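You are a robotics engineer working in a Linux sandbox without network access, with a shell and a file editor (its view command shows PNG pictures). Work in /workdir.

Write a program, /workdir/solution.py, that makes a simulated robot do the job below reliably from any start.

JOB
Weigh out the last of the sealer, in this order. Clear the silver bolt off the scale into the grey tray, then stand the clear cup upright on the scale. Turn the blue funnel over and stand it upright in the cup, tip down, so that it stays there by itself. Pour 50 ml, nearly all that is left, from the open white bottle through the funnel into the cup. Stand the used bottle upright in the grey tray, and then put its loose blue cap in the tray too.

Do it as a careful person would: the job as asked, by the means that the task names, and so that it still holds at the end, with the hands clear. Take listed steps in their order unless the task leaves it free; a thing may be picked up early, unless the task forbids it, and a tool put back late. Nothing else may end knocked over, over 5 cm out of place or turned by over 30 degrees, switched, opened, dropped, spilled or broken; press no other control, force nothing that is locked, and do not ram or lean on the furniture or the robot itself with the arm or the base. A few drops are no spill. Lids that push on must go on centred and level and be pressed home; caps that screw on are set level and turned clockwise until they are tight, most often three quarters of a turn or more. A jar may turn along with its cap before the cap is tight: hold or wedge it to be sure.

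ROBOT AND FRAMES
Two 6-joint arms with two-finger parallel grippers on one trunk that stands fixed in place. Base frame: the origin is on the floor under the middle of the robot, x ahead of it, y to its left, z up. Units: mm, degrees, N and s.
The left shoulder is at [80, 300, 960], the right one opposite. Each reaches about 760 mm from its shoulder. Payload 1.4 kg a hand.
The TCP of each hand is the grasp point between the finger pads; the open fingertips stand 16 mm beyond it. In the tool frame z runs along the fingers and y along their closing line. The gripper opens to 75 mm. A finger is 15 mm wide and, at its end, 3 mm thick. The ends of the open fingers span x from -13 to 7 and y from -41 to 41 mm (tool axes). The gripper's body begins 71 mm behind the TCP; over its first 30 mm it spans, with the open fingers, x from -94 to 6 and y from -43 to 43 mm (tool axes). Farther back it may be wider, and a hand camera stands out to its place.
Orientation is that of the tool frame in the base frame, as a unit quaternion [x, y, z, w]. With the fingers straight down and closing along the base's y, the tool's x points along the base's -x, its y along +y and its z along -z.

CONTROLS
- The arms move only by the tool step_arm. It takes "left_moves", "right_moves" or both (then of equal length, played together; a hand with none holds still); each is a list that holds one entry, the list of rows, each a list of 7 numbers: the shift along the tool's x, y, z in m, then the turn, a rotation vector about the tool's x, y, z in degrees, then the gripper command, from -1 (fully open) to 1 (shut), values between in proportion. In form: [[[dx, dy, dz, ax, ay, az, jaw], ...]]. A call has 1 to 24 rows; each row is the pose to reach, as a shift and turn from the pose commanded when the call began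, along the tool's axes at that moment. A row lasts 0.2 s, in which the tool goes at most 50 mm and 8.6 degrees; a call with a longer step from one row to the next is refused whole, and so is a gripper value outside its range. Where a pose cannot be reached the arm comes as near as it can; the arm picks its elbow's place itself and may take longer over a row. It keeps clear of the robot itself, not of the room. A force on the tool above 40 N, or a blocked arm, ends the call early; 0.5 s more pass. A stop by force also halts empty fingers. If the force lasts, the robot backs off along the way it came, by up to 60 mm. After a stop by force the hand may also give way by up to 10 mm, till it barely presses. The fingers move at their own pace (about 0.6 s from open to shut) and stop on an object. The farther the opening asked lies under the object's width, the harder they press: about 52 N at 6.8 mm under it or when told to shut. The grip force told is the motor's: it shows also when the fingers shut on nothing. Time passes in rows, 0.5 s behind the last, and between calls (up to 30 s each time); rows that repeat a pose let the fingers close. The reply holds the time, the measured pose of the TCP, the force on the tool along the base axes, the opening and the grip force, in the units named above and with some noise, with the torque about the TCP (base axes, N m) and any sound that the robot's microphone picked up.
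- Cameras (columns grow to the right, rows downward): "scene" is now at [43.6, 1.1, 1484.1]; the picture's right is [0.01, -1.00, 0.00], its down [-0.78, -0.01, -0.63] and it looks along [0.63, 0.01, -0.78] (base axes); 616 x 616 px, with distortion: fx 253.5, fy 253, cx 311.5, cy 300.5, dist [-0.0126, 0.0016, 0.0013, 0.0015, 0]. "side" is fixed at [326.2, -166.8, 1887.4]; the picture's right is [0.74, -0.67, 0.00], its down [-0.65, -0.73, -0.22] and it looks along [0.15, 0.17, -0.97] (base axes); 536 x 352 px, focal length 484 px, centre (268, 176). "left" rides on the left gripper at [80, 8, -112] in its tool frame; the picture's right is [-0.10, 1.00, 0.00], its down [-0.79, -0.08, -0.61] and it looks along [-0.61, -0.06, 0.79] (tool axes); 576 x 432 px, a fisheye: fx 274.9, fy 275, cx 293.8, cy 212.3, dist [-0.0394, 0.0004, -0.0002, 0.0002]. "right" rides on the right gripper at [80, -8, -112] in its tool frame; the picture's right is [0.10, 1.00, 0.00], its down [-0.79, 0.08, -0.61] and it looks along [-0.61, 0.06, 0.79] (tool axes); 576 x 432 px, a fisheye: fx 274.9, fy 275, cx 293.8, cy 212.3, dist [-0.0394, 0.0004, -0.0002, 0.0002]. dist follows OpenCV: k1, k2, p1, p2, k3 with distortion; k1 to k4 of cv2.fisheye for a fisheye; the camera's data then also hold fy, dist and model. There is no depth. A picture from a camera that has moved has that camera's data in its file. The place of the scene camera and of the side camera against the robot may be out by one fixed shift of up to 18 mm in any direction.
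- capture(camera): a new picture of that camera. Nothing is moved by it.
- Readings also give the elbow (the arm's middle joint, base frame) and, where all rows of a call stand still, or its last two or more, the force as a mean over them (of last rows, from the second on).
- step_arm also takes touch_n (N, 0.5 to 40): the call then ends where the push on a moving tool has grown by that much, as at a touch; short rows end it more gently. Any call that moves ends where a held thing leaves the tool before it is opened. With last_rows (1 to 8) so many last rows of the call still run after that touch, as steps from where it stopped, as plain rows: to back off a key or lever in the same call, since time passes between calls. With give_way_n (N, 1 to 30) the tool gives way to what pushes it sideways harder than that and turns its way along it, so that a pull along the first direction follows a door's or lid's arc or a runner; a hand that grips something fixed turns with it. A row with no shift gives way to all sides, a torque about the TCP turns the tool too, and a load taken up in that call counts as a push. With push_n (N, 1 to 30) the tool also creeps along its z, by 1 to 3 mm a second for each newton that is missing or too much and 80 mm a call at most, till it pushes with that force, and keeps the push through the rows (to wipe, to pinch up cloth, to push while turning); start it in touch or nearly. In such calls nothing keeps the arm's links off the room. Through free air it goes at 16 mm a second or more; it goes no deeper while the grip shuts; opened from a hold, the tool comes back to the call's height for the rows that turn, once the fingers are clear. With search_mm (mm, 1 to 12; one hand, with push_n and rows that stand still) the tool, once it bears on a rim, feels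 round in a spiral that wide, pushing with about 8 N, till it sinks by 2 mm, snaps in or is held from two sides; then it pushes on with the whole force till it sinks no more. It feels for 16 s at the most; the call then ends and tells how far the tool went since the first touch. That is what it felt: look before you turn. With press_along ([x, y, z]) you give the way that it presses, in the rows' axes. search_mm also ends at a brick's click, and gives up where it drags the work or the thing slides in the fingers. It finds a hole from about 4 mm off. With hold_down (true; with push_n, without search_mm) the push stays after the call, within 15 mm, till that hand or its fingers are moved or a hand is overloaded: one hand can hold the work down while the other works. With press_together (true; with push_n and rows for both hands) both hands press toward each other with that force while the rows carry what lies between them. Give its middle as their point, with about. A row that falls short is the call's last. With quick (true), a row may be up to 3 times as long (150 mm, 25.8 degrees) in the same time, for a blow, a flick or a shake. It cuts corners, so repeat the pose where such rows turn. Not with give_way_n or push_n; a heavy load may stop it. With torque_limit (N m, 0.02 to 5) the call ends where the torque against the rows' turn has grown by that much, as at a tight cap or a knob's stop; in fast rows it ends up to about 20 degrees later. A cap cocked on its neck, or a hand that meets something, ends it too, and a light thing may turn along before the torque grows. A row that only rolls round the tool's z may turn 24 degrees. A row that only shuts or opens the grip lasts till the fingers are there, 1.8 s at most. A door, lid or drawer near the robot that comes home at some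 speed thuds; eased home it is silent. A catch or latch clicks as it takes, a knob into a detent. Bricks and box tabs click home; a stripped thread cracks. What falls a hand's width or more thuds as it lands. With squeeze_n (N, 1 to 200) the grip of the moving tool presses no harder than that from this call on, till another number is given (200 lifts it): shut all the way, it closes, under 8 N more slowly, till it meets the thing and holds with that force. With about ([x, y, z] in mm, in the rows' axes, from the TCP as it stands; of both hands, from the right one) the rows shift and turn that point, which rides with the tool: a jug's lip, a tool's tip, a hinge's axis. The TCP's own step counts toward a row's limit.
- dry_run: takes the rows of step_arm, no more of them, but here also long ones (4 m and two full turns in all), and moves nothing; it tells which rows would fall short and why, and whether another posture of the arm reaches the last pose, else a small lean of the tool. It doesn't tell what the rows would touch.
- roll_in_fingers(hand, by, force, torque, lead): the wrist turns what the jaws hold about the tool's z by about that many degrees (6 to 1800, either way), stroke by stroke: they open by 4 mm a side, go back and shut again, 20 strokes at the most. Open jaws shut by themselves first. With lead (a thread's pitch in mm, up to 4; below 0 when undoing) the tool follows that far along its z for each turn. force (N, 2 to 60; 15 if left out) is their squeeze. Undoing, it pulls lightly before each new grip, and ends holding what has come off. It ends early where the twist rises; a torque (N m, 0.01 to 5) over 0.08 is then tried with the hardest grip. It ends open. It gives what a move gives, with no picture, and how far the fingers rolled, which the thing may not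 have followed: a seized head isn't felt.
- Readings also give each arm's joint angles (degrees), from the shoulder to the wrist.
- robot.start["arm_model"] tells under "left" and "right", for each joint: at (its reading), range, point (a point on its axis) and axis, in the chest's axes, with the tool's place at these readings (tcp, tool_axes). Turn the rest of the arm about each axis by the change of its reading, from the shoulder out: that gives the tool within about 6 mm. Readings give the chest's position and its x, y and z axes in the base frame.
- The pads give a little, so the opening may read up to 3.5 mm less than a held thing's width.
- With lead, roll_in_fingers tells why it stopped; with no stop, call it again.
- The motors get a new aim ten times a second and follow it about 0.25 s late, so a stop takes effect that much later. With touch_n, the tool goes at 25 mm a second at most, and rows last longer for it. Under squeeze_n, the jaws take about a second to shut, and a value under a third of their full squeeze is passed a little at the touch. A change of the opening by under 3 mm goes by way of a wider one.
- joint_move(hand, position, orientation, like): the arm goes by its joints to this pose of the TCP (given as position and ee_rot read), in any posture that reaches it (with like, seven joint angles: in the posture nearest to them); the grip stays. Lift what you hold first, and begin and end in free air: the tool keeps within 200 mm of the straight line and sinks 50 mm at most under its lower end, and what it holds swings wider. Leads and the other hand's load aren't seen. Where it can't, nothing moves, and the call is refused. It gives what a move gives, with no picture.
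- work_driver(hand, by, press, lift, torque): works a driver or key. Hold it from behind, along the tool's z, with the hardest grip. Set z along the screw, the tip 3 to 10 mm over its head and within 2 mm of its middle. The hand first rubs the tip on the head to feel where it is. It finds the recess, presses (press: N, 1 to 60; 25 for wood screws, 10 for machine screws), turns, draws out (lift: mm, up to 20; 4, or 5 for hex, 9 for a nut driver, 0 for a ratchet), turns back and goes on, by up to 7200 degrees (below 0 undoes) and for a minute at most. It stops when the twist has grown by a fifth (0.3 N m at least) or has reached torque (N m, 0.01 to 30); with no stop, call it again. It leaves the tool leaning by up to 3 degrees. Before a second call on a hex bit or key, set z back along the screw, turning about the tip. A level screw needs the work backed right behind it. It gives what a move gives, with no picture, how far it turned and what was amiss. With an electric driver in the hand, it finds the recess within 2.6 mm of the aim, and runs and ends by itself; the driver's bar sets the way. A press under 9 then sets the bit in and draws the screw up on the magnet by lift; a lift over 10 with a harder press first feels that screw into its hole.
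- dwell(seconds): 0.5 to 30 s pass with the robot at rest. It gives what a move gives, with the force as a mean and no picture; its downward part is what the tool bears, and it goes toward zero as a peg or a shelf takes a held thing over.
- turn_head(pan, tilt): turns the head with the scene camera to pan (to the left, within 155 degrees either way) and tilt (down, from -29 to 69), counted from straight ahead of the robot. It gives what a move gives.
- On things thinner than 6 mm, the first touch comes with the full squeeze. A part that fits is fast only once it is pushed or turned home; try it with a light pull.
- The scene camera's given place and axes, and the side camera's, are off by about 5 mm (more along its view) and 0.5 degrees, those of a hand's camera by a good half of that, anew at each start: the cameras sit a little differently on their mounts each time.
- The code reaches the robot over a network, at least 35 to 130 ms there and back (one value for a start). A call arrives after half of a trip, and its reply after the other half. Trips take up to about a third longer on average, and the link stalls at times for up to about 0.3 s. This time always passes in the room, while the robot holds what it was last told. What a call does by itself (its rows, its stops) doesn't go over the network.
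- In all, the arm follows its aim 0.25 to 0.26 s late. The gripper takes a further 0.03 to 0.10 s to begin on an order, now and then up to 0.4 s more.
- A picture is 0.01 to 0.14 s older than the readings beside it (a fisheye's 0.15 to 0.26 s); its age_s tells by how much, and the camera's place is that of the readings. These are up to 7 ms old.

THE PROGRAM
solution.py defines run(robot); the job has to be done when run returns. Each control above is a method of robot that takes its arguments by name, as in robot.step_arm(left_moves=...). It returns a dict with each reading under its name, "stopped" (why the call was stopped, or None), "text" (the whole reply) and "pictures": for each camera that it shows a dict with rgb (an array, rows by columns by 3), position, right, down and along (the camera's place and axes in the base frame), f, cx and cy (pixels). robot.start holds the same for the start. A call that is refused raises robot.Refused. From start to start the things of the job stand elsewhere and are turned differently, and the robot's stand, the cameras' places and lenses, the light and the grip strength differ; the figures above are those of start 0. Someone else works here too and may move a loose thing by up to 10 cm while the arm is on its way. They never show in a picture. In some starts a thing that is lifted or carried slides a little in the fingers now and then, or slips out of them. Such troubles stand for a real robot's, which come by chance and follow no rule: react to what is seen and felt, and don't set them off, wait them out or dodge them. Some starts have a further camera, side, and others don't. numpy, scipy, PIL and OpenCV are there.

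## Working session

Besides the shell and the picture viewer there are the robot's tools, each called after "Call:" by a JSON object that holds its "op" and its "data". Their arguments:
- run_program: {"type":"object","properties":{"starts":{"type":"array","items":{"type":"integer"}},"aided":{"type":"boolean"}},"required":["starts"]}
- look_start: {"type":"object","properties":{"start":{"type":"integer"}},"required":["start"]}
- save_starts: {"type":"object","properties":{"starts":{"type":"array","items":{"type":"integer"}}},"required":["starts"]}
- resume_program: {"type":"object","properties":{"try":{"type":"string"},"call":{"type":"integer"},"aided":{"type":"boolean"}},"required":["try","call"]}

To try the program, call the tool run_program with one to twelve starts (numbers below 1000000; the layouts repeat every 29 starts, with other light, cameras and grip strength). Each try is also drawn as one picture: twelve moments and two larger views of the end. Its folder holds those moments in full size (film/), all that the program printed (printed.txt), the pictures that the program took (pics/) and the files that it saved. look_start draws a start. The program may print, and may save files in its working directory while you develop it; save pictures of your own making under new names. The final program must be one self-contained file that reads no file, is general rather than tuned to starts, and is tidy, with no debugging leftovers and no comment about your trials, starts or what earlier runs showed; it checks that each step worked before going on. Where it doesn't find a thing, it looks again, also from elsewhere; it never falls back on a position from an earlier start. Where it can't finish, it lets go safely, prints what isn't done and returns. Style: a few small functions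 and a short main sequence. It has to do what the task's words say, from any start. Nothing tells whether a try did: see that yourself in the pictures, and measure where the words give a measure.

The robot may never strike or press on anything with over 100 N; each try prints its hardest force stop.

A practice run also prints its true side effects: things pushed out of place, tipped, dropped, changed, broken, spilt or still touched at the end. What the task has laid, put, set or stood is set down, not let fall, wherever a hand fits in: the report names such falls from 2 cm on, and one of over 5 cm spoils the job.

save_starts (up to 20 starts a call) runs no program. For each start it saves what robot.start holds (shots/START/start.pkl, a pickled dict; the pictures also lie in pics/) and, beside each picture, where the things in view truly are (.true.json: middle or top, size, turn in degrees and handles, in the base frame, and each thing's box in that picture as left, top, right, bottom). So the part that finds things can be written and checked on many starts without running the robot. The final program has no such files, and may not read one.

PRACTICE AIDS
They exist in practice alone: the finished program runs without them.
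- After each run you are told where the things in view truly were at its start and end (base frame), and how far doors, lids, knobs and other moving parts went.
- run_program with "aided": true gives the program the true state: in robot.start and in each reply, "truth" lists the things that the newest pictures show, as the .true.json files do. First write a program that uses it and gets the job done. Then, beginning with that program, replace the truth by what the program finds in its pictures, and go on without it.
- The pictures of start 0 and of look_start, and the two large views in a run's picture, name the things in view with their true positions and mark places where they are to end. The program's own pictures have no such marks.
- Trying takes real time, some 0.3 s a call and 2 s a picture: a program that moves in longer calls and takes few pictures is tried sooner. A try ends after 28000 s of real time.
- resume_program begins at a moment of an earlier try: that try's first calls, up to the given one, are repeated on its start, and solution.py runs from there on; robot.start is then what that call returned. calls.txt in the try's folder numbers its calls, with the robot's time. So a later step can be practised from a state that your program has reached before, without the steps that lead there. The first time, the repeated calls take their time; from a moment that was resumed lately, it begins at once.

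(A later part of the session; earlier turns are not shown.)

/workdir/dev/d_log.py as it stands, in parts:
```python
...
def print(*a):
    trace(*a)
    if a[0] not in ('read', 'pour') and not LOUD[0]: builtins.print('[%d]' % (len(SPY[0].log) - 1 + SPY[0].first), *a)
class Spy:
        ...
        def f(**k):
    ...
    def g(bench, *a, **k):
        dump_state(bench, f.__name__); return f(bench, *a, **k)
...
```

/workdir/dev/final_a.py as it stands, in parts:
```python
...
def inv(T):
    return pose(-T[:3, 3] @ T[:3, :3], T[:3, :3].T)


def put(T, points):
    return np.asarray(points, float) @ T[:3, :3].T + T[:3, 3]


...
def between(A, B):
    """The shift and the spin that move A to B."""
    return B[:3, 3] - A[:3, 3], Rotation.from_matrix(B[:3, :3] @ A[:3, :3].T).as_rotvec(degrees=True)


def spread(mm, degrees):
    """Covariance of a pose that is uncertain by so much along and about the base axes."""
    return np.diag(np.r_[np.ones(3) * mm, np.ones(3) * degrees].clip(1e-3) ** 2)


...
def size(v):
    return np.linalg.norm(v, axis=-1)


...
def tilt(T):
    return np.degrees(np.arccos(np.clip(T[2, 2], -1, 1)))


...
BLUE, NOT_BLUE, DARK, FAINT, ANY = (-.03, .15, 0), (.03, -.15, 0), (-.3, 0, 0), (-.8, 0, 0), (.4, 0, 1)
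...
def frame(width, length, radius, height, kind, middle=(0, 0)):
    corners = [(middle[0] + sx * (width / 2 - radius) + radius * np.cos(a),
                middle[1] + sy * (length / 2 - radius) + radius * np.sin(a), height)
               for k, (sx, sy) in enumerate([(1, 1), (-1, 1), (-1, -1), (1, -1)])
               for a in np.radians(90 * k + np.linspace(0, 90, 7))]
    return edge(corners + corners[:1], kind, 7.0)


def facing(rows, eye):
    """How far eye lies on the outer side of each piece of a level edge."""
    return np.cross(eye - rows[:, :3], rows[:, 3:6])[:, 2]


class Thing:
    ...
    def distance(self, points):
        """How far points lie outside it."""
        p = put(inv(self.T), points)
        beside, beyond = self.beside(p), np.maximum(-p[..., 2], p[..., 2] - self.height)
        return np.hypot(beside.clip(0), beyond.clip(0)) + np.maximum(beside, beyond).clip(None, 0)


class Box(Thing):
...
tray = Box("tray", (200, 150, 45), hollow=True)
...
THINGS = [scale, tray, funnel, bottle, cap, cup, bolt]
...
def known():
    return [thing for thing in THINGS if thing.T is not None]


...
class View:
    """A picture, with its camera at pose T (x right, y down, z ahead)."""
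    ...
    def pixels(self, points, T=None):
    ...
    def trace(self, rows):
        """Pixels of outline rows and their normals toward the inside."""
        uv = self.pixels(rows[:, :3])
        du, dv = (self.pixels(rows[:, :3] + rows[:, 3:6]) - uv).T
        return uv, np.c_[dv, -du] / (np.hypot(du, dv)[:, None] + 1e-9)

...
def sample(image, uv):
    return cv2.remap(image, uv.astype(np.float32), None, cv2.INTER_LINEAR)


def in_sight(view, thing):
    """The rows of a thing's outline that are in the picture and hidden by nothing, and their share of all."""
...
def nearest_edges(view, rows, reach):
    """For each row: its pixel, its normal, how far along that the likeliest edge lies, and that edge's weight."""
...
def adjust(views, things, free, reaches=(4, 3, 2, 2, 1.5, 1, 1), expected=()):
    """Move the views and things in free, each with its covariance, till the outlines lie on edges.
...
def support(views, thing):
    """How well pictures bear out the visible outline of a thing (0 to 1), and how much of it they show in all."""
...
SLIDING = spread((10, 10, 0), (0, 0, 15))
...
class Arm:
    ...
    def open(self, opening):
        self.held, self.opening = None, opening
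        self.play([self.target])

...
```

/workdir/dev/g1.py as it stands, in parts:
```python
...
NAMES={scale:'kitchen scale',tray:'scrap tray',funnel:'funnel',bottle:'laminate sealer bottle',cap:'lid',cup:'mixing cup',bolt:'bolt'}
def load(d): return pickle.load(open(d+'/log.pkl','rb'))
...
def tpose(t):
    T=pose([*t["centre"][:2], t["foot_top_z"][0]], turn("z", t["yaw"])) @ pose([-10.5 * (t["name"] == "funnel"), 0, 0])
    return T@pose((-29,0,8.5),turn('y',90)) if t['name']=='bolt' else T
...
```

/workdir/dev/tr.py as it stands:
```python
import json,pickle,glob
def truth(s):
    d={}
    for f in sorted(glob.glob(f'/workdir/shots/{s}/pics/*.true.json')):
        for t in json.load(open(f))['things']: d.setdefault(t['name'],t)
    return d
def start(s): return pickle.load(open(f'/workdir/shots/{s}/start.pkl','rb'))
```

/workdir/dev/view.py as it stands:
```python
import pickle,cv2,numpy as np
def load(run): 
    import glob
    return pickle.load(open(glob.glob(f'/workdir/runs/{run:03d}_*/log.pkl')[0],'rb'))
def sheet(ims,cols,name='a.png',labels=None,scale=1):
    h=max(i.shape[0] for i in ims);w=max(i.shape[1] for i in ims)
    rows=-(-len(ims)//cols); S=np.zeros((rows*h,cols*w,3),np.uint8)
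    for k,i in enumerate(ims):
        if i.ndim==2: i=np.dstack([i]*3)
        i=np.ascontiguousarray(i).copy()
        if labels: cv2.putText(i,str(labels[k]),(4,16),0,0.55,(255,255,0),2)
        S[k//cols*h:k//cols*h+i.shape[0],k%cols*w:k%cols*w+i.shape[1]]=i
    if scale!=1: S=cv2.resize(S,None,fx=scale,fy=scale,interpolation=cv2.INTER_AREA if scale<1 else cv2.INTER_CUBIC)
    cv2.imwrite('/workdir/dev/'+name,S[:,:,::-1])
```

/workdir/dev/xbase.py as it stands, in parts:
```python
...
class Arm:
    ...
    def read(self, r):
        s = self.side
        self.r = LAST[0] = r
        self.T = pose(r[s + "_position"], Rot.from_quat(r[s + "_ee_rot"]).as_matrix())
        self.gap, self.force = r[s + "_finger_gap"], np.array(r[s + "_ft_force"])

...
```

```bash
cd /workdir/dev && cat > h1.py <<'E'
# dataset of hand views: (dir, n, picture, T, open, estimates, truth poses in the program's frame)
from g1 import *
D=[]
for d in sorted(glob.glob('../runs/01[568]_*')+glob.glob('../runs/020*')):
    L=load(d); first,F=pickle.load(open(d+'/fits.pkl','rb')); al={}; tr=open(d+'/trace.txt').read()
    import re
    steps=[(int(m[1]),m[2]) for m in re.finditer(r'\[(\d+)\] == (\w+)',tr)]
    last=None
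    for n,(nm,k,r) in enumerate(L):
        for t in r.get('truth') or []: al[t['name']]=t
        if n in F:
            step=([x for c,x in steps if c<n] or ['wake'])[-1]
            T,op,est=F[n]
            if last is not None and size((T-last)[:3,3])<10: continue
            if step=='pour' and tilt(est['bottle'])>20: continue
            last=T
            off=est['scale']@inv(tpose(al['kitchen scale']))
            tru={t.name:(off@tpose(al[NAMES[t]]) if al[NAMES[t]]['tilt']<2 else None) for t in THINGS}
            D.append(dict(d=d[8:],n=n,step=step,cam=k['camera'],pic=list(r['pictures'].values())[0],T=T,open=op,est=est,tru=tru))
pickle.dump(D,open('h1.pkl','wb')); print(len(D))
E
cat > h0.py <<'E'
from g1 import *
D=pickle.load(open('h1.pkl','rb'))
def setup(x,true=True):
    p=dict(x['pic']); p['rgb']=cv2.imdecode(p['rgb'],1); v=View(p); v.T=x['T']; v.open=np.unpackbits(x['open']).reshape(v.open.shape)
    for t in THINGS: t.T=x['tru'][t.name] if true and x['tru'][t.name] is not None else x['est'][t.name]; t.lost=False
    return v
def overlay(v,k=2,things=None):
    im = cv2.resize(v.lens["rgb"], None, fx=k, fy=k, interpolation=cv2.INTER_CUBIC)
    for t in things or known():
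        rows, _ = in_sight(v, t)
        if not len(rows): continue
        uv, n, off, w = nearest_edges(v, rows, 1.3)
        for u, x in zip((uv + .5) * k - .5, w): cv2.circle(im, tuple(np.round(u).astype(int)), 1, (0, 200, 0) if x > .4 else (255, 0, 0), -1)
    return im
E
cat > h2.py <<'E'
from h0 import *
from view import sheet
ims=[]
for dn,n in (('020_start310',332),('020_start305',392),('018_start144',348),('020_start308',401)):
    x=[x for x in D if x['d']==dn and x['n']==n][0]; v=setup(x)
    adjust([v],[scale,bottle,cup,tray],{v:spread(4,1)})
    ims.append(overlay(v,2)[0:560,60:1000])
sheet(ims,2,scale=.85)
E
export OMP_NUM_THREADS=1; timeout 500 python3 h1.py && python3 h2.py
```

```text
1518
```

View /workdir/dev/a.png

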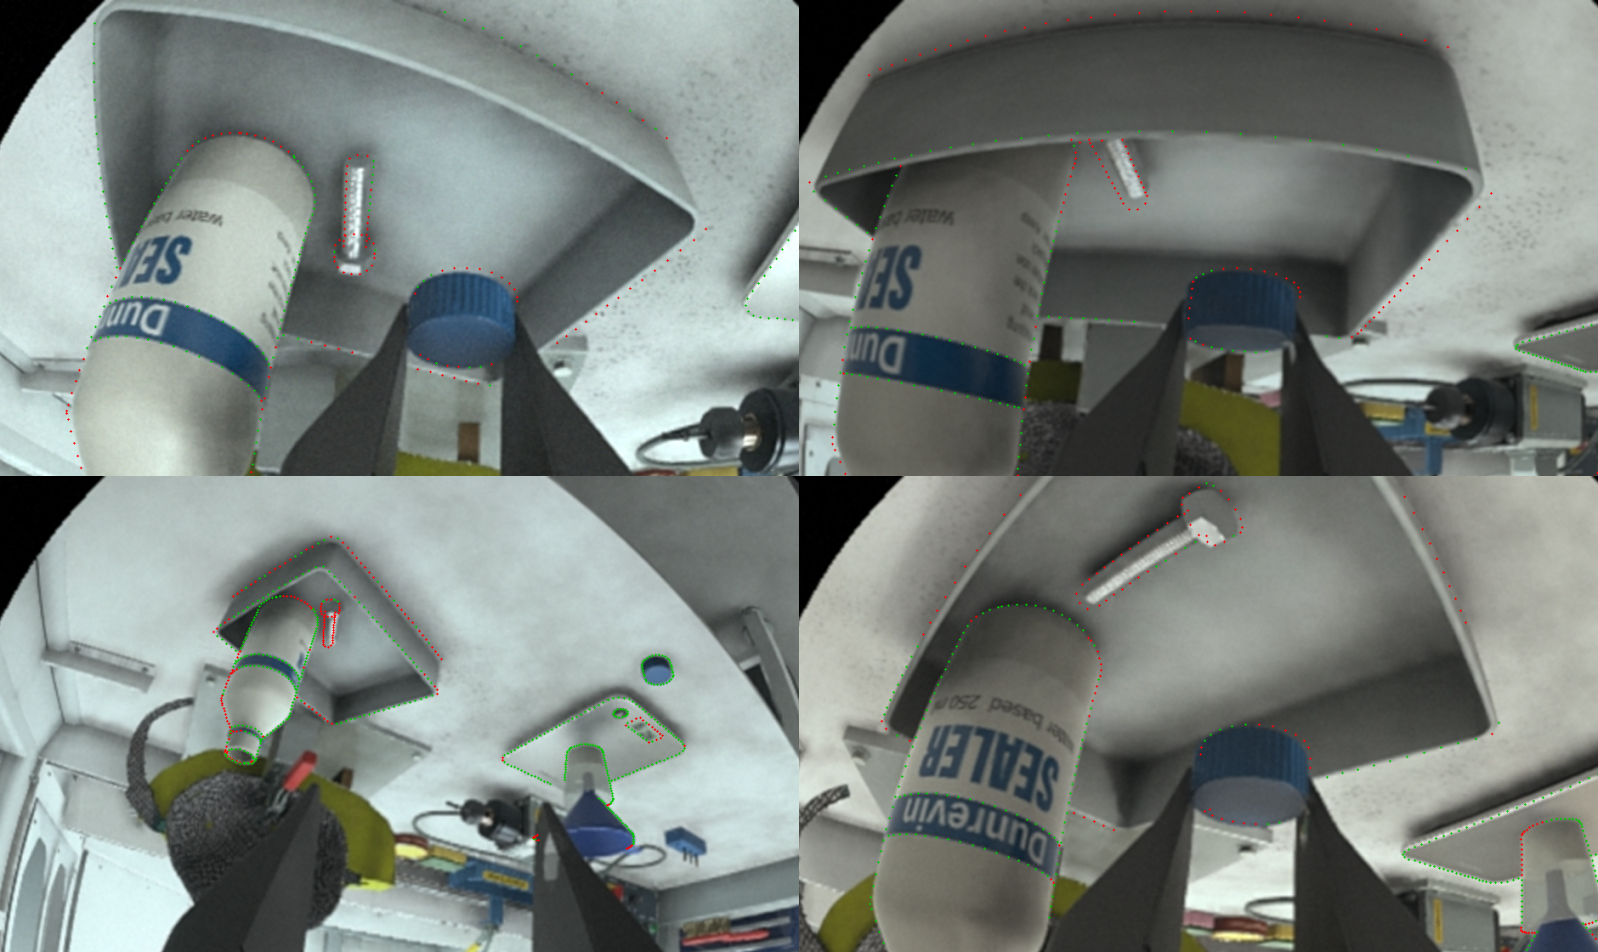

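```bash
cd /workdir/dev && export OMP_NUM_THREADS=1 && python3 - <<'E'
from tr import *
for n in list(range(0,29,3))+[33,40,203,210]:
    try: t=truth(n)['scrap tray']; print(n,{k:t[k] for k in t if k not in ('box',)})
    except Exception as e: print(n,e)
E
cat > h3.py <<'E'
from h0 import *
# mean gradient profile across the tray's sides, in mm of inset, at the true pose; the camera refitted without the tray
s=np.arange(-4,12.1,.5); P={}
for x in D[::1]:
    if x['tru']['tray'] is None or size(x['T'][:3,3]-x['tru']['tray'][:3,3])>420: continue
    v=setup(x)
    if support([v],scale)[1]<.5 or support([v],tray)[1]<.3: continue
    lm=[t for t in (scale,bottle,cup,cap,funnel) if x['tru'][t.name] is not None]
    adjust([v],lm,{v:spread(4,1)},(3,2,1.5,1))
    eye=put(inv(tray.T),v.T[:3,3])
    for ax,sg in product((0,1),(1,-1)):
        H=tray.half; near=sg*eye[ax]>H[ax]
        el=np.degrees(np.arctan2(eye[2]-45,abs(sg*eye[ax]-H[ax]))); eb=0 if el<35 else 1 if el<60 else 2
        for z in (45,0):
            if z==0 and not near: continue
            u=np.linspace(-1,1,25)*(H[1-ax]-20)
            p=np.zeros((len(s),25,3)); p[...,ax]=sg*(H[ax]-s[:,None]); p[...,1-ax]=u; p[...,2]=z
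            W=put(tray.T,p); uv=v.pixels(W); ok=sample(v.open,uv).min(0)>0
            back=v.T[:3,3]-W[8]; 
            for t in (bottle,cap,scale): ok&=t.distance(W[8]+np.linspace(0.02,1,60)[:,None,None]*back).min(0)>6
            if ok.sum()<8: continue
            I=sample(v.tones[...,0].copy(),uv)[:,ok].mean(1); g=np.gradient(I)
            P.setdefault((z,bool(near),ax,eb),[]).append((g/abs(g).max(),s[g.argmin()],s[g.argmax()]))
print(s)
for k in sorted(P):
    G=np.mean([a for a,_,_ in P[k]],0)
    print(k,len(P[k]),'dark',np.percentile([a for _,a,_ in P[k]],[25,50,75]),'light',np.percentile([a for _,_,a in P[k]],[25,50,75]),' '.join('%d'%round(10*g) for g in G))
E
timeout 550 python3 h3.py
```

```text
0 {'name': 'scrap tray', 'centre': [646.0, -270.0, 822.0], 'size': [200.0, 150.0, 45.0], 'yaw': -101.0, 'tilt': 0, 'foot_top_z': [800.0, 845.0]}
3 {'name': 'scrap tray', 'centre': [562.0, -365.0, 822.0], 'size': [200.0, 150.0, 45.0], 'yaw': 72.0, 'tilt': 0, 'foot_top_z': [800.0, 845.0]}
6 {'name': 'scrap tray', 'centre': [629.0, -295.0, 822.0], 'size': [200.0, 150.0, 45.0], 'yaw': -82.0, 'tilt': 0, 'foot_top_z': [800.0, 845.0]}
9 {'name': 'scrap tray', 'centre': [611.0, -277.0, 822.0], 'size': [200.0, 150.0, 45.0], 'yaw': 94.0, 'tilt': 0, 'foot_top_z': [800.0, 845.0]}
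12 {'name': 'scrap tray', 'centre': [652.0, -230.0, 822.0], 'size': [200.0, 150.0, 45.0], 'yaw': -95.0, 'tilt': 0, 'foot_top_z': [800.0, 845.0]}
15 {'name': 'scrap tray', 'centre': [576.0, -317.0, 822.0], 'size': [200.0, 150.0, 45.0], 'yaw': -69.0, 'tilt': 0, 'foot_top_z': [800.0, 845.0]}
18 {'name': 'scrap tray', 'centre': [619.0, -220.0, 822.0], 'size': [200.0, 150.0, 45.0], 'yaw': 157.0, 'tilt': 0, 'foot_top_z': [800.0, 845.0]}
21 {'name': 'scrap tray', 'centre': [621.0, -249.0, 822.0], 'size': [200.0, 150.0, 45.0], 'yaw': 101.0, 'tilt': 0, 'foot_top_z': [800.0, 845.0]}
24 {'name': 'scrap tray', 'centre': [571.0, -242.0, 822.0], 'size': [200.0, 150.0, 45.0], 'yaw': 7.0, 'tilt': 0, 'foot_top_z': [800.0, 845.0]}
27 {'name': 'scrap tray', 'centre': [541.0, -357.0, 822.0], 'size': [200.0, 150.0, 45.0], 'yaw': -157.0, 'tilt': 0, 'foot_top_z': [800.0, 845.0]}
33 {'name': 'scrap tray', 'centre': [507.0, -240.0, 822.0], 'size': [200.0, 150.0, 45.0], 'yaw': -60.0, 'tilt': 0, 'foot_top_z': [800.0, 845.0]}
40 'scrap tray'
203 {'name': 'scrap tray', 'centre': [646.0, -270.0, 822.0], 'size': [200.0, 150.0, 45.0], 'yaw': -101.0, 'tilt': 0, 'foot_top_z': [800.0, 845.0]}
210 {'name': 'scrap tray', 'centre': [643.0, -197.0, 822.0], 'size': [200.0, 150.0, 45.0], 'yaw': 90.0, 'tilt': 0, 'foot_top_z': [800.0, 845.0]}
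[-4.  -3.5 -3.  -2.5 -2.  -1.5 -1.  -0.5  0.   0.5  1.   1.5  2.   2.5  3.   3.5  4.   4.5  5.   5.5  6.   6.5  7.   7.5  8.   8.5  9.   9.5 10.  10.5 11.  11.5 12. ]
(0, True, 0, 0) 59 dark [2.  4.5 6.5] light [ 8.25 10.5  12.  ] -5 -5 -5 -5 -5 -5 -5 -5 -5 -5 -5 -5 -5 -6 -6 -6 -7 -7 -7 -7 -6 -5 -5 -4 -3 -2 -2 -1 -1 -1 0 0 0
(0, True, 0, 1) 50 dark [-0.38  1.5   3.88] light [6.  8.  9.5] -4 -4 -5 -5 -5 -5 -5 -6 -6 -6 -5 -5 -5 -5 -5 -5 -4 -3 -2 -1 0 1 2 2 2 2 2 2 2 2 2 2 2
(0, True, 0, 2) 16 dark [0.88 2.5  6.5 ] light [4.75 6.75 7.88] -3 -3 -3 -3 -3 -3 -2 -2 -1 -1 -2 -2 -2 -1 -1 0 1 2 2 3 3 3 3 3 3 2 1 1 0 0 1 1 1
(0, True, 1, 0) 110 dark [-2.   3.5  7. ] light [ 8. 11. 12.] -7 -7 -7 -7 -7 -6 -6 -6 -6 -6 -6 -6 -6 -6 -6 -6 -6 -6 -6 -5 -5 -4 -4 -3 -3 -2 -2 -1 -1 -1 -1 0 0
(0, True, 1, 1) 60 dark [-2.   -0.5   1.12] light [5. 7. 9.] -6 -6 -6 -6 -6 -7 -7 -7 -6 -6 -6 -5 -4 -3 -2 -2 -1 0 1 2 2 3 3 3 4 4 4 3 3 3 3 3 3
(0, True, 1, 2) 18 dark [-1.38  0.    0.38] light [ 3.25  7.   10.38] -4 -4 -4 -5 -5 -5 -6 -6 -6 -5 -4 -2 0 1 1 1 1 1 1 2 2 2 2 2 2 2 3 3 2 2 2 2 2
(45, False, 0, 0) 141 dark [0.  4.  8.5] light [-4.   0.5  7.5] -1 -1 -2 -2 -2 -2 -2 -3 -3 -3 -3 -3 -3 -4 -4 -4 -4 -4 -4 -4 -4 -4 -4 -4 -4 -4 -4 -4 -4 -4 -4 -4 -4
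(45, False, 0, 1) 89 dark [0.5 2.5 3. ] light [-2.5 -0.5  5.5] -1 -1 -1 -1 -1 -1 -2 -2 -3 -4 -5 -5 -6 -6 -7 -6 -5 -4 -3 -2 -2 -2 -1 -1 -1 -1 -1 -1 -1 -1 -1 -1 -1
(45, False, 0, 2) 29 dark [1.5 2.5 3. ] light [-1.5 -0.5  1. ] 0 0 0 0 0 0 0 -1 -2 -3 -4 -5 -6 -7 -7 -6 -5 -3 -2 -2 -1 -1 -1 -1 -1 -1 -1 0 0 0 0 0 0
(45, False, 1, 0) 225 dark [0.5 3.5 6.5] light [-4.  -1.   6.5] 0 0 0 0 0 -1 -1 -1 -2 -2 -2 -3 -3 -3 -4 -4 -4 -4 -4 -4 -4 -3 -3 -3 -3 -3 -2 -2 -2 -2 -2 -2 -2
(45, False, 1, 1) 24 dark [0.88 2.25 3.88] light [-3.   -1.25  0.12] 0 0 0 1 1 0 0 -1 -2 -3 -4 -4 -4 -4 -4 -3 -3 -2 -2 -2 -2 -2 -3 -2 -2 -2 -2 -2 -1 -2 -2 -2 -2
(45, False, 1, 2) 17 dark [2.  2.5 3.5] light [-1.   1.   2.5] 0 -1 -1 0 0 0 0 -1 -1 -2 -2 -2 -4 -6 -7 -6 -5 -3 -2 -1 -1 -1 -1 -1 -1 -1 -1 -1 -1 -1 -1 0 0
(45, True, 0, 0) 63 dark [ 5.   8.  10.5] light [-1.    0.5   1.75] 2 2 3 3 3 3 4 4 4 3 3 3 2 1 0 -1 -1 -2 -2 -3 -3 -3 -3 -3 -3 -3 -3 -3 -3 -2 -2 -2 -2
(45, True, 0, 1) 54 dark [3.  4.  4.5] light [0.   0.5  1.38] 1 1 1 1 1 2 2 3 4 3 3 1 -1 -2 -4 -4 -4 -3 -3 -2 -2 -2 -1 -1 0 0 0 0 0 0 0 0 0
(45, True, 0, 2) 17 dark [3.  3.  3.5] light [0.  0.5 1. ] 0 0 0 0 0 0 0 1 1 2 2 0 -2 -5 -7 -7 -6 -4 -3 -2 -1 0 0 1 1 1 1 1 1 1 1 1 1
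(45, True, 1, 0) 111 dark [2.   5.5  8.75] light [-1.    1.    4.75] 2 2 2 2 3 3 3 3 3 3 3 3 2 2 1 1 0 0 0 -1 -1 -1 -1 -1 -1 -1 -1 -1 -1 -1 -1 -1 -1
(45, True, 1, 1) 62 dark [2.5 3.5 4. ] light [-0.5   0.75  1.5 ] 1 1 1 1 2 2 2 3 3 4 4 3 1 -1 -3 -4 -3 -3 -2 -1 -1 0 0 0 0 0 0 0 0 0 0 0 0
(45, True, 1, 2) 18 dark [2.  3.  3.5] light [-0.38  0.25  1.  ] 0 0 0 0 0 0 1 2 2 2 1 -1 -4 -5 -6 -5 -2 -1 0 0 0 0 0 0 0 0 0 0 0 0 0 0 0
```

```bash
cd /workdir/dev && export OMP_NUM_THREADS=1 && cat > h4.py <<'E'
from h0 import *
LIGHT=(.3,0,0)
def F(inset,z,kind,r=6): return frame(200-2*inset,150-2*inset,r,z,kind)
def m0(self,eye):
    foot,rim,brim=F(.5,0,DARK,8),F(0,45,DARK,8),F(1,45,ANY,8)
    return [foot[facing(foot, eye) > 0], rim[facing(rim, eye) < 0], brim[facing(brim, eye) > 60]]
def mk(far=2.7,near=None,lightfrom=60,darkto=None,foot=(.5,0),footfrom=0,lk=LIGHT,li=.5):
    fo,rim,br=F(*foot,DARK),F(far,45,DARK),F(li,45,lk)
    def m(self,eye):
        h=eye[2]-45
        return [fo[facing(fo,eye)>footfrom], rim[facing(rim,eye)<(0 if darkto is None else darkto*h)], br[facing(br,eye)>(lightfrom if lightfrom>5 else lightfrom*h)]]
    return m
M={'old':m0,'far':mk(lk=ANY,li=1),'light':mk(),'l+d.7':mk(darkto=.7,lightfrom=.7),'l.3+d1':mk(darkto=1,lightfrom=.3),'l.5+d.5 f120':mk(darkto=.5,lightfrom=.5,footfrom=120),'l.5 d.5 f2':mk(darkto=.5,lightfrom=.5,foot=(1,1.5),footfrom=60),'l.5 d.5 nofoot':mk(darkto=.5,lightfrom=.5,footfrom=9999)}
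R={}
for x in D[int(sys.argv[1])::2]:
    if x['tru']['tray'] is None: continue
    dist=size(x['T'][:3,3]-x['tru']['tray'][:3,3])
    v=setup(x); Box.silhouette=lambda s,e:m0(s,e) if s.hollow else []
    if support([v],tray)[1]<.25: continue
    lm=[t for t in (scale,bottle,cup,cap,funnel) if x['tru'][t.name] is not None and t.T[2,3]<825]; ok=support([v],scale)[1]>.5
    if ok: adjust([v],lm,{v:spread(4,1)},(3,2,1.5,1))
    T0,V0=tray.T,v.T; cls=('near' if dist<270 else 'mid' if dist<450 else 'far') if ok else 'alone'
    if ok and cls!='near' and x['n']%2: continue
    for k,m in M.items():
        Box.silhouette=lambda s,e:m(s,e) if s.hollow else []; tray.T,v.T=T0,V0
        if ok: adjust([v],[tray],{tray:SLIDING},(3,2,1.5,1))
        else: adjust([v],[tray]+lm,{v:spread(4,1)},(4,3,2,1.5,1))
        d,a=between(T0,tray.T); w=(T0-V0)[:2,3]; w/=size(w)
        R.setdefault((cls,k),[]).append((size(d),d[:2]@w,abs(a[2]),*support([v],tray)))
pickle.dump(R,open('h4_%s.pkl'%sys.argv[1],'wb'))
E
cat > h4s.py <<'E'
import pickle,numpy as np
np.set_printoptions(precision=2,suppress=True,linewidth=200)
A,B=[pickle.load(open('h4_%d.pkl'%k,'rb')) for k in (0,1)]
for k in sorted(A,key=lambda k:k[0]):
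    r=np.array(A[k]+B[k]); print('%-6s %-16s'%k,len(r),'err',np.percentile(r[:,0],[50,90,99]),'away %.1f'%r[:,1].mean(),'yaw %.1f'%np.percentile(r[:,2],90),'sup',np.percentile(r[:,3],[2,10,50]),'share %.2f'%r[:,4].mean())
E
(timeout 560 python3 h4.py 0 & timeout 560 python3 h4.py 1; wait); python3 h4s.py
```

```text
alone  old              349 err [0. 0. 0.] away 0.0 yaw 0.0 sup [0.35 0.52 0.69] share 0.64
alone  far              349 err [0. 0. 0.] away 0.0 yaw 0.0 sup [0.42 0.55 0.72] share 0.64
alone  light            349 err [0. 0. 0.] away 0.0 yaw 0.0 sup [0.38 0.51 0.67] share 0.64
alone  l+d.7            349 err [0. 0. 0.] away 0.0 yaw 0.0 sup [0.38 0.51 0.67] share 0.63
alone  l.3+d1           349 err [0. 0. 0.] away 0.0 yaw 0.0 sup [0.35 0.49 0.67] share 0.63
alone  l.5+d.5 f120     349 err [0. 0. 0.] away 0.0 yaw 0.0 sup [0.4  0.52 0.68] share 0.66
alone  l.5 d.5 f2       349 err [0. 0. 0.] away 0.0 yaw 0.0 sup [0.42 0.52 0.68] share 0.65
alone  l.5 d.5 nofoot   349 err [0. 0. 0.] away 0.0 yaw 0.0 sup [0.35 0.48 0.7 ] share 0.67
far    old              253 err [3.91 6.57 9.84] away 2.5 yaw 1.3 sup [0.55 0.61 0.73] share 0.78
far    far              253 err [ 3.82  6.66 10.16] away 3.0 yaw 1.2 sup [0.59 0.65 0.75] share 0.78
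far    light            253 err [3.19 5.76 8.39] away 2.3 yaw 1.2 sup [0.52 0.56 0.64] share 0.78
far    l+d.7            253 err [3.04 5.74 8.39] away 2.5 yaw 1.2 sup [0.52 0.56 0.64] share 0.78
far    l.3+d1           253 err [3.02 5.73 8.39] away 2.5 yaw 1.2 sup [0.51 0.55 0.62] share 0.78
far    l.5+d.5 f120     253 err [3.13 5.78 8.34] away 2.4 yaw 1.2 sup [0.52 0.57 0.65] share 0.79
far    l.5 d.5 f2       253 err [1.61 3.71 5.57] away -0.1 yaw 1.1 sup [0.54 0.58 0.66] share 0.78
far    l.5 d.5 nofoot   253 err [3.11 6.2  8.92] away -2.3 yaw 2.5 sup [0.4  0.47 0.64] share 0.78
mid    old              140 err [ 4.12  8.27 11.41] away 0.8 yaw 2.3 sup [0.34 0.46 0.67] share 0.62
mid    far              140 err [3.94 7.86 9.88] away 1.3 yaw 2.3 sup [0.35 0.48 0.68] share 0.62
mid    light            140 err [ 3.52  7.85 11.21] away 0.5 yaw 2.3 sup [0.34 0.43 0.6 ] share 0.62
mid    l+d.7            140 err [ 3.34  7.85 11.21] away 0.6 yaw 2.2 sup [0.34 0.43 0.6 ] share 0.62
mid    l.3+d1           140 err [ 3.22  7.85 11.21] away 0.6 yaw 2.2 sup [0.34 0.43 0.6 ] share 0.63
mid    l.5+d.5 f120     140 err [ 3.34  7.6  11.21] away 0.3 yaw 2.2 sup [0.31 0.43 0.61] share 0.62
mid    l.5 d.5 f2       140 err [ 2.51  6.18 12.52] away -1.0 yaw 1.6 sup [0.37 0.47 0.63] share 0.63
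mid    l.5 d.5 nofoot   140 err [ 3.27  8.35 14.23] away -2.0 yaw 3.8 sup [0.19 0.41 0.65] share 0.63
near   old              73 err [2.32 4.92 8.71] away -0.7 yaw 1.1 sup [0.35 0.45 0.56] share 0.74
near   far              73 err [1.6  5.14 7.71] away -0.5 yaw 1.1 sup [0.36 0.47 0.69] share 0.74
near   light            73 err [ 1.76  5.05 11.39] away -0.6 yaw 1.0 sup [0.34 0.51 0.68] share 0.74
near   l+d.7            73 err [ 1.63  5.05 11.39] away -0.5 yaw 0.9 sup [0.37 0.5  0.67] share 0.74
near   l.3+d1           73 err [ 1.71  5.   11.39] away -0.4 yaw 0.9 sup [0.39 0.54 0.69] share 0.77
near   l.5+d.5 f120     73 err [ 1.45  4.9  11.39] away -0.5 yaw 0.9 sup [0.42 0.53 0.77] share 0.73
near   l.5 d.5 f2       73 err [ 1.61  5.82 11.39] away -0.8 yaw 0.9 sup [0.36 0.49 0.65] share 0.75
near   l.5 d.5 nofoot   73 err [ 1.45  5.81 11.39] away -0.6 yaw 0.9 sup [0.4  0.53 0.77] share 0.74
```

```bash
cd /workdir/dev && export OMP_NUM_THREADS=1 && python3 - <<'E'
s=open('h4.py').read()
i=s.index("M={"); j=s.index("R={}")
s=s[:i]+'''M={'old':m0}
for nm,k in {'A':{}, 'foot0,2':dict(foot=(0,2)),'foot1.5,2':dict(foot=(1.5,2)),'foot1,3':dict(foot=(1,3)),'any':dict(lk=ANY,li=1),'any60':dict(lk=ANY,li=1,lightfrom=1,darkto=1),'far2':dict(far=2),'far1.3':dict(far=1.3),'any far2':dict(lk=ANY,li=.5,far=2,lightfrom=1,darkto=1)}.items():
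    M[nm]=mk(**{**dict(darkto=.5,lightfrom=.5,foot=(1,1.5),footfrom=120),**k})
'''+s[j:]
open('h4.py','w').write(s)
E
(timeout 570 python3 h4.py 0 & timeout 570 python3 h4.py 1; wait); python3 h4s.py
```

```text
alone  old              349 err [0. 0. 0.] away 0.0 yaw 0.0 sup [0.35 0.52 0.69] share 0.64
alone  A                349 err [0. 0. 0.] away 0.0 yaw 0.0 sup [0.43 0.53 0.71] share 0.66
alone  foot0,2          349 err [0. 0. 0.] away 0.0 yaw 0.0 sup [0.44 0.53 0.71] share 0.66
alone  foot1.5,2        349 err [0. 0. 0.] away 0.0 yaw 0.0 sup [0.45 0.54 0.71] share 0.66
alone  foot1,3          349 err [0. 0. 0.] away 0.0 yaw 0.0 sup [0.44 0.53 0.7 ] share 0.66
alone  any              349 err [0. 0. 0.] away 0.0 yaw 0.0 sup [0.45 0.55 0.76] share 0.66
alone  any60            349 err [0. 0. 0.] away 0.0 yaw 0.0 sup [0.42 0.54 0.75] share 0.66
alone  far2             349 err [0. 0. 0.] away 0.0 yaw 0.0 sup [0.43 0.53 0.71] share 0.66
alone  far1.3           349 err [0. 0. 0.] away 0.0 yaw 0.0 sup [0.41 0.52 0.7 ] share 0.66
alone  any far2         349 err [0. 0. 0.] away 0.0 yaw 0.0 sup [0.41 0.52 0.74] share 0.66
far    old              253 err [3.91 6.57 9.84] away 2.5 yaw 1.3 sup [0.55 0.61 0.73] share 0.78
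far    A                253 err [1.65 3.75 5.57] away -0.1 yaw 1.1 sup [0.54 0.59 0.67] share 0.79
far    foot0,2          253 err [1.66 3.87 6.08] away -0.1 yaw 1.0 sup [0.54 0.58 0.67] share 0.79
far    foot1.5,2        253 err [1.96 4.19 6.56] away -1.2 yaw 1.0 sup [0.54 0.59 0.68] share 0.79
far    foot1,3          253 err [ 2.64  5.09 10.11] away -2.3 yaw 1.1 sup [0.53 0.59 0.68] share 0.79
far    any              253 err [2.16 4.29 6.26] away 0.7 yaw 1.1 sup [0.6  0.67 0.77] share 0.79
far    any60            253 err [2.08 4.5  6.36] away 0.9 yaw 1.1 sup [0.55 0.64 0.76] share 0.79
far    far2             253 err [1.68 3.86 5.5 ] away -0.3 yaw 1.1 sup [0.54 0.58 0.67] share 0.79
far    far1.3           253 err [1.83 4.02 5.88] away -0.4 yaw 1.1 sup [0.54 0.57 0.67] share 0.79
far    any far2         253 err [2.16 4.49 6.24] away 0.8 yaw 1.2 sup [0.55 0.62 0.75] share 0.79
mid    old              140 err [ 4.12  8.27 11.41] away 0.8 yaw 2.3 sup [0.34 0.46 0.67] share 0.62
mid    A                140 err [ 2.62  6.18 12.51] away -1.0 yaw 2.1 sup [0.35 0.44 0.63] share 0.62
mid    foot0,2          140 err [ 2.65  6.54 12.75] away -1.1 yaw 2.2 sup [0.33 0.44 0.63] share 0.62
mid    foot1.5,2        140 err [ 2.54  6.93 13.21] away -1.7 yaw 1.8 sup [0.36 0.44 0.64] share 0.62
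mid    foot1,3          140 err [ 2.96  8.84 14.11] away -2.6 yaw 2.1 sup [0.35 0.44 0.64] share 0.62
mid    any              140 err [2.78 6.56 9.97] away -0.4 yaw 2.2 sup [0.37 0.49 0.7 ] share 0.62
mid    any60            140 err [2.78 6.56 9.97] away -0.4 yaw 2.2 sup [0.36 0.49 0.69] share 0.62
mid    far2             140 err [ 2.65  6.06 13.02] away -1.1 yaw 2.0 sup [0.31 0.44 0.62] share 0.62
mid    far1.3           140 err [ 2.64  6.29 13.09] away -1.2 yaw 1.9 sup [0.34 0.44 0.62] share 0.62
mid    any far2         140 err [3.03 6.66 9.83] away -0.4 yaw 2.0 sup [0.37 0.5  0.68] share 0.62
near   old              73 err [2.32 4.92 8.71] away -0.7 yaw 1.1 sup [0.35 0.45 0.56] share 0.74
near   A                73 err [ 1.47  5.81 11.39] away -0.6 yaw 0.9 sup [0.4  0.53 0.77] share 0.73
near   foot0,2          73 err [ 1.45  5.81 11.39] away -0.6 yaw 0.9 sup [0.4  0.53 0.77] share 0.73
near   foot1.5,2        73 err [ 1.46  5.81 11.39] away -0.7 yaw 0.9 sup [0.4  0.5  0.77] share 0.73
near   foot1,3          73 err [ 1.47  5.81 12.1 ] away -0.7 yaw 0.9 sup [0.4  0.5  0.77] share 0.73
near   any              73 err [1.33 5.78 8.68] away -0.5 yaw 1.1 sup [0.39 0.5  0.77] share 0.73
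near   any60            73 err [1.7  5.81 8.68] away -0.2 yaw 1.0 sup [0.41 0.5  0.74] share 0.73
near   far2             73 err [ 1.79  6.17 11.68] away -0.6 yaw 1.0 sup [0.38 0.58 0.76] share 0.73
near   far1.3           73 err [ 2.    5.61 11.81] away -0.4 yaw 1.0 sup [0.45 0.53 0.7 ] share 0.73
near   any far2         73 err [2.07 6.14 8.76] away 0.4 yaw 1.3 sup [0.41 0.56 0.72] share 0.73
```

```bash
cd /workdir/dev && cat > ff2.py <<'E'
import sys,glob,pickle,re,numpy as np
np.set_printoptions(precision=1,suppress=True,linewidth=200)
Z=[]
for r in sys.argv[1:]:
  for d in sorted(glob.glob(f'/workdir/runs/{int(r):03d}_start*')):
    L=pickle.load(open(d+'/log.pkl','rb')); T=open(d+'/trace.txt').read()
    steps=[(int(m[1]),m[2]) for m in re.finditer(r'\[(\d+)\] == (\w+)',T)]
    se={int(m[1]):(m[2],m[3]) for m in re.finditer(r'\[(\d+)\] settle \S+ (\d) \[ *\S+ +\S+ +(\S+?) *\]',T)}
    out=[]
    for n,(nm,k,rep) in enumerate(L):
        if nm!='step_arm': continue
        s='left' if 'left_moves' in k else 'right'; f=np.array(rep[s+'_ft_force']); Z.append(f[2])
        st=([x for c,x in steps if c<n] or ['wake'])[-1]
        if 'squeeze_n' in k and st in('clear_bolt','stow_cap'): out.append('%s%s n%s z%s f%.0f>%.0f'%(st[-3:],s[0],*se.get(n-1,'??'),L[n-1][2][s+'_ft_force'][2],f[2]))
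    print(d[-12:],'; '.join(out))
print(np.percentile(Z,[.1,1,10,50,90,99,99.9]))
E
timeout 500 python3 ff2.py 16 18 20
```

```text
016_start125 oltl n3 z1. f-0>2; oltr n5 z2. f3>2; capr n1 z1.1 f2>1
016_start137 
016_start138 oltr n3 z1.2 f3>2; capr n1 z-0.4 f1>0
016_start139 oltr n5 z1.6 f2>2; capr n1 z0.6 f1>1
016_start141 oltr n5 z3.1 f3>3; capr n5 z0.6 f-1>0
016_start143 oltr n5 z1.8 f6>2; capr n1 z0.2 f1>1
016_start144 oltl n5 z2.1 f-1>-0; oltr n1 z1.3 f1>2; capr n1 z-0.1 f1>2; capr n1 z0.1 f2>-1; capr n2 z-0. f-4>-1; capr n3 z-0. f-2>-1
016_start146 oltr n1 z0.9 f1>2; capr n3 z-0. f-1>-1
016_start147 oltr n2 z0.1 f1>2; capr n1 z0. f0>1
016_start154 oltl n5 z1.8 f4>3; oltr n5 z1.7 f2>2; capr n1 z0.5 f2>1
016_start158 oltr n5 z2.3 f1>3; oltr n5 z2.7 f1>2; capr n1 z0.2 f1>0
016_start163 oltl n5 z1.5 f2>1; oltr n5 z1.6 f4>2; capr n5 z1.6 f6>4
/018_start11 oltr n5 z1.3 f1>2; capr n3 z-0.8 f1>1
018_start137 oltl n5 z1.5 f3>2; oltr n1 z1.2 f1>1; capr n1 z0.6 f1>1
018_start144 oltl n5 z1.4 f1>2; oltr n2 z-0.7 f0>3; capr n1 z0.2 f2>-0; capr n4 z-0.3 f-1>0
018_start171 oltl n5 z2.1 f0>1; oltr n2 z0. f2>2; capr n3 z-0.9 f0>2; capr n3 z0.1 f-0>-0
018_start191 oltr n1 z0.6 f0>1; capr n1 z-0.1 f1>2
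018_start200 oltl n5 z1.8 f4>3; oltr n1 z-0.1 f2>2; capr n1 z-0.7 f1>0; capr n2 z0.7 f0>-0
018_start210 oltl n5 z2. f2>3; oltr n1 z1. f1>0; capr n3 z0.3 f0>2
018_start212 oltl n5 z2. f1>2; oltr n5 z1.4 f0>0; oltr n2 z0.3 f1>1; capr n4 z0.5 f-0>-1
018_start214 oltr n1 z1.1 f2>1; capr n5 z0.4 f-1>-0
018_start217 oltr n5 z3.3 f-1>0; capr n1 z0.6 f2>1
018_start218 oltr n1 z0.3 f2>0; capr n3 z-0.1 f-2>0
/018_start29 oltr n5 z1.3 f1>2; capr n1 z-0.3 f2>1
020_start304 oltr n5 z2.4 f3>4; capr n3 z-0.2 f-2>-1
020_start305 oltr n5 z3.2 f2>1; capr n5 z2.1 f8>7
020_start308 oltl n1 z1.2 f0>1; oltr n5 z0.8 f1>0; capr n1 z0.7 f1>1
020_start310 oltr n5 z2.3 f3>4; capr n2 z0.4 f1>0
[-6.1 -4.9 -2.9  0.3  2.5  4.2  8.1]
```

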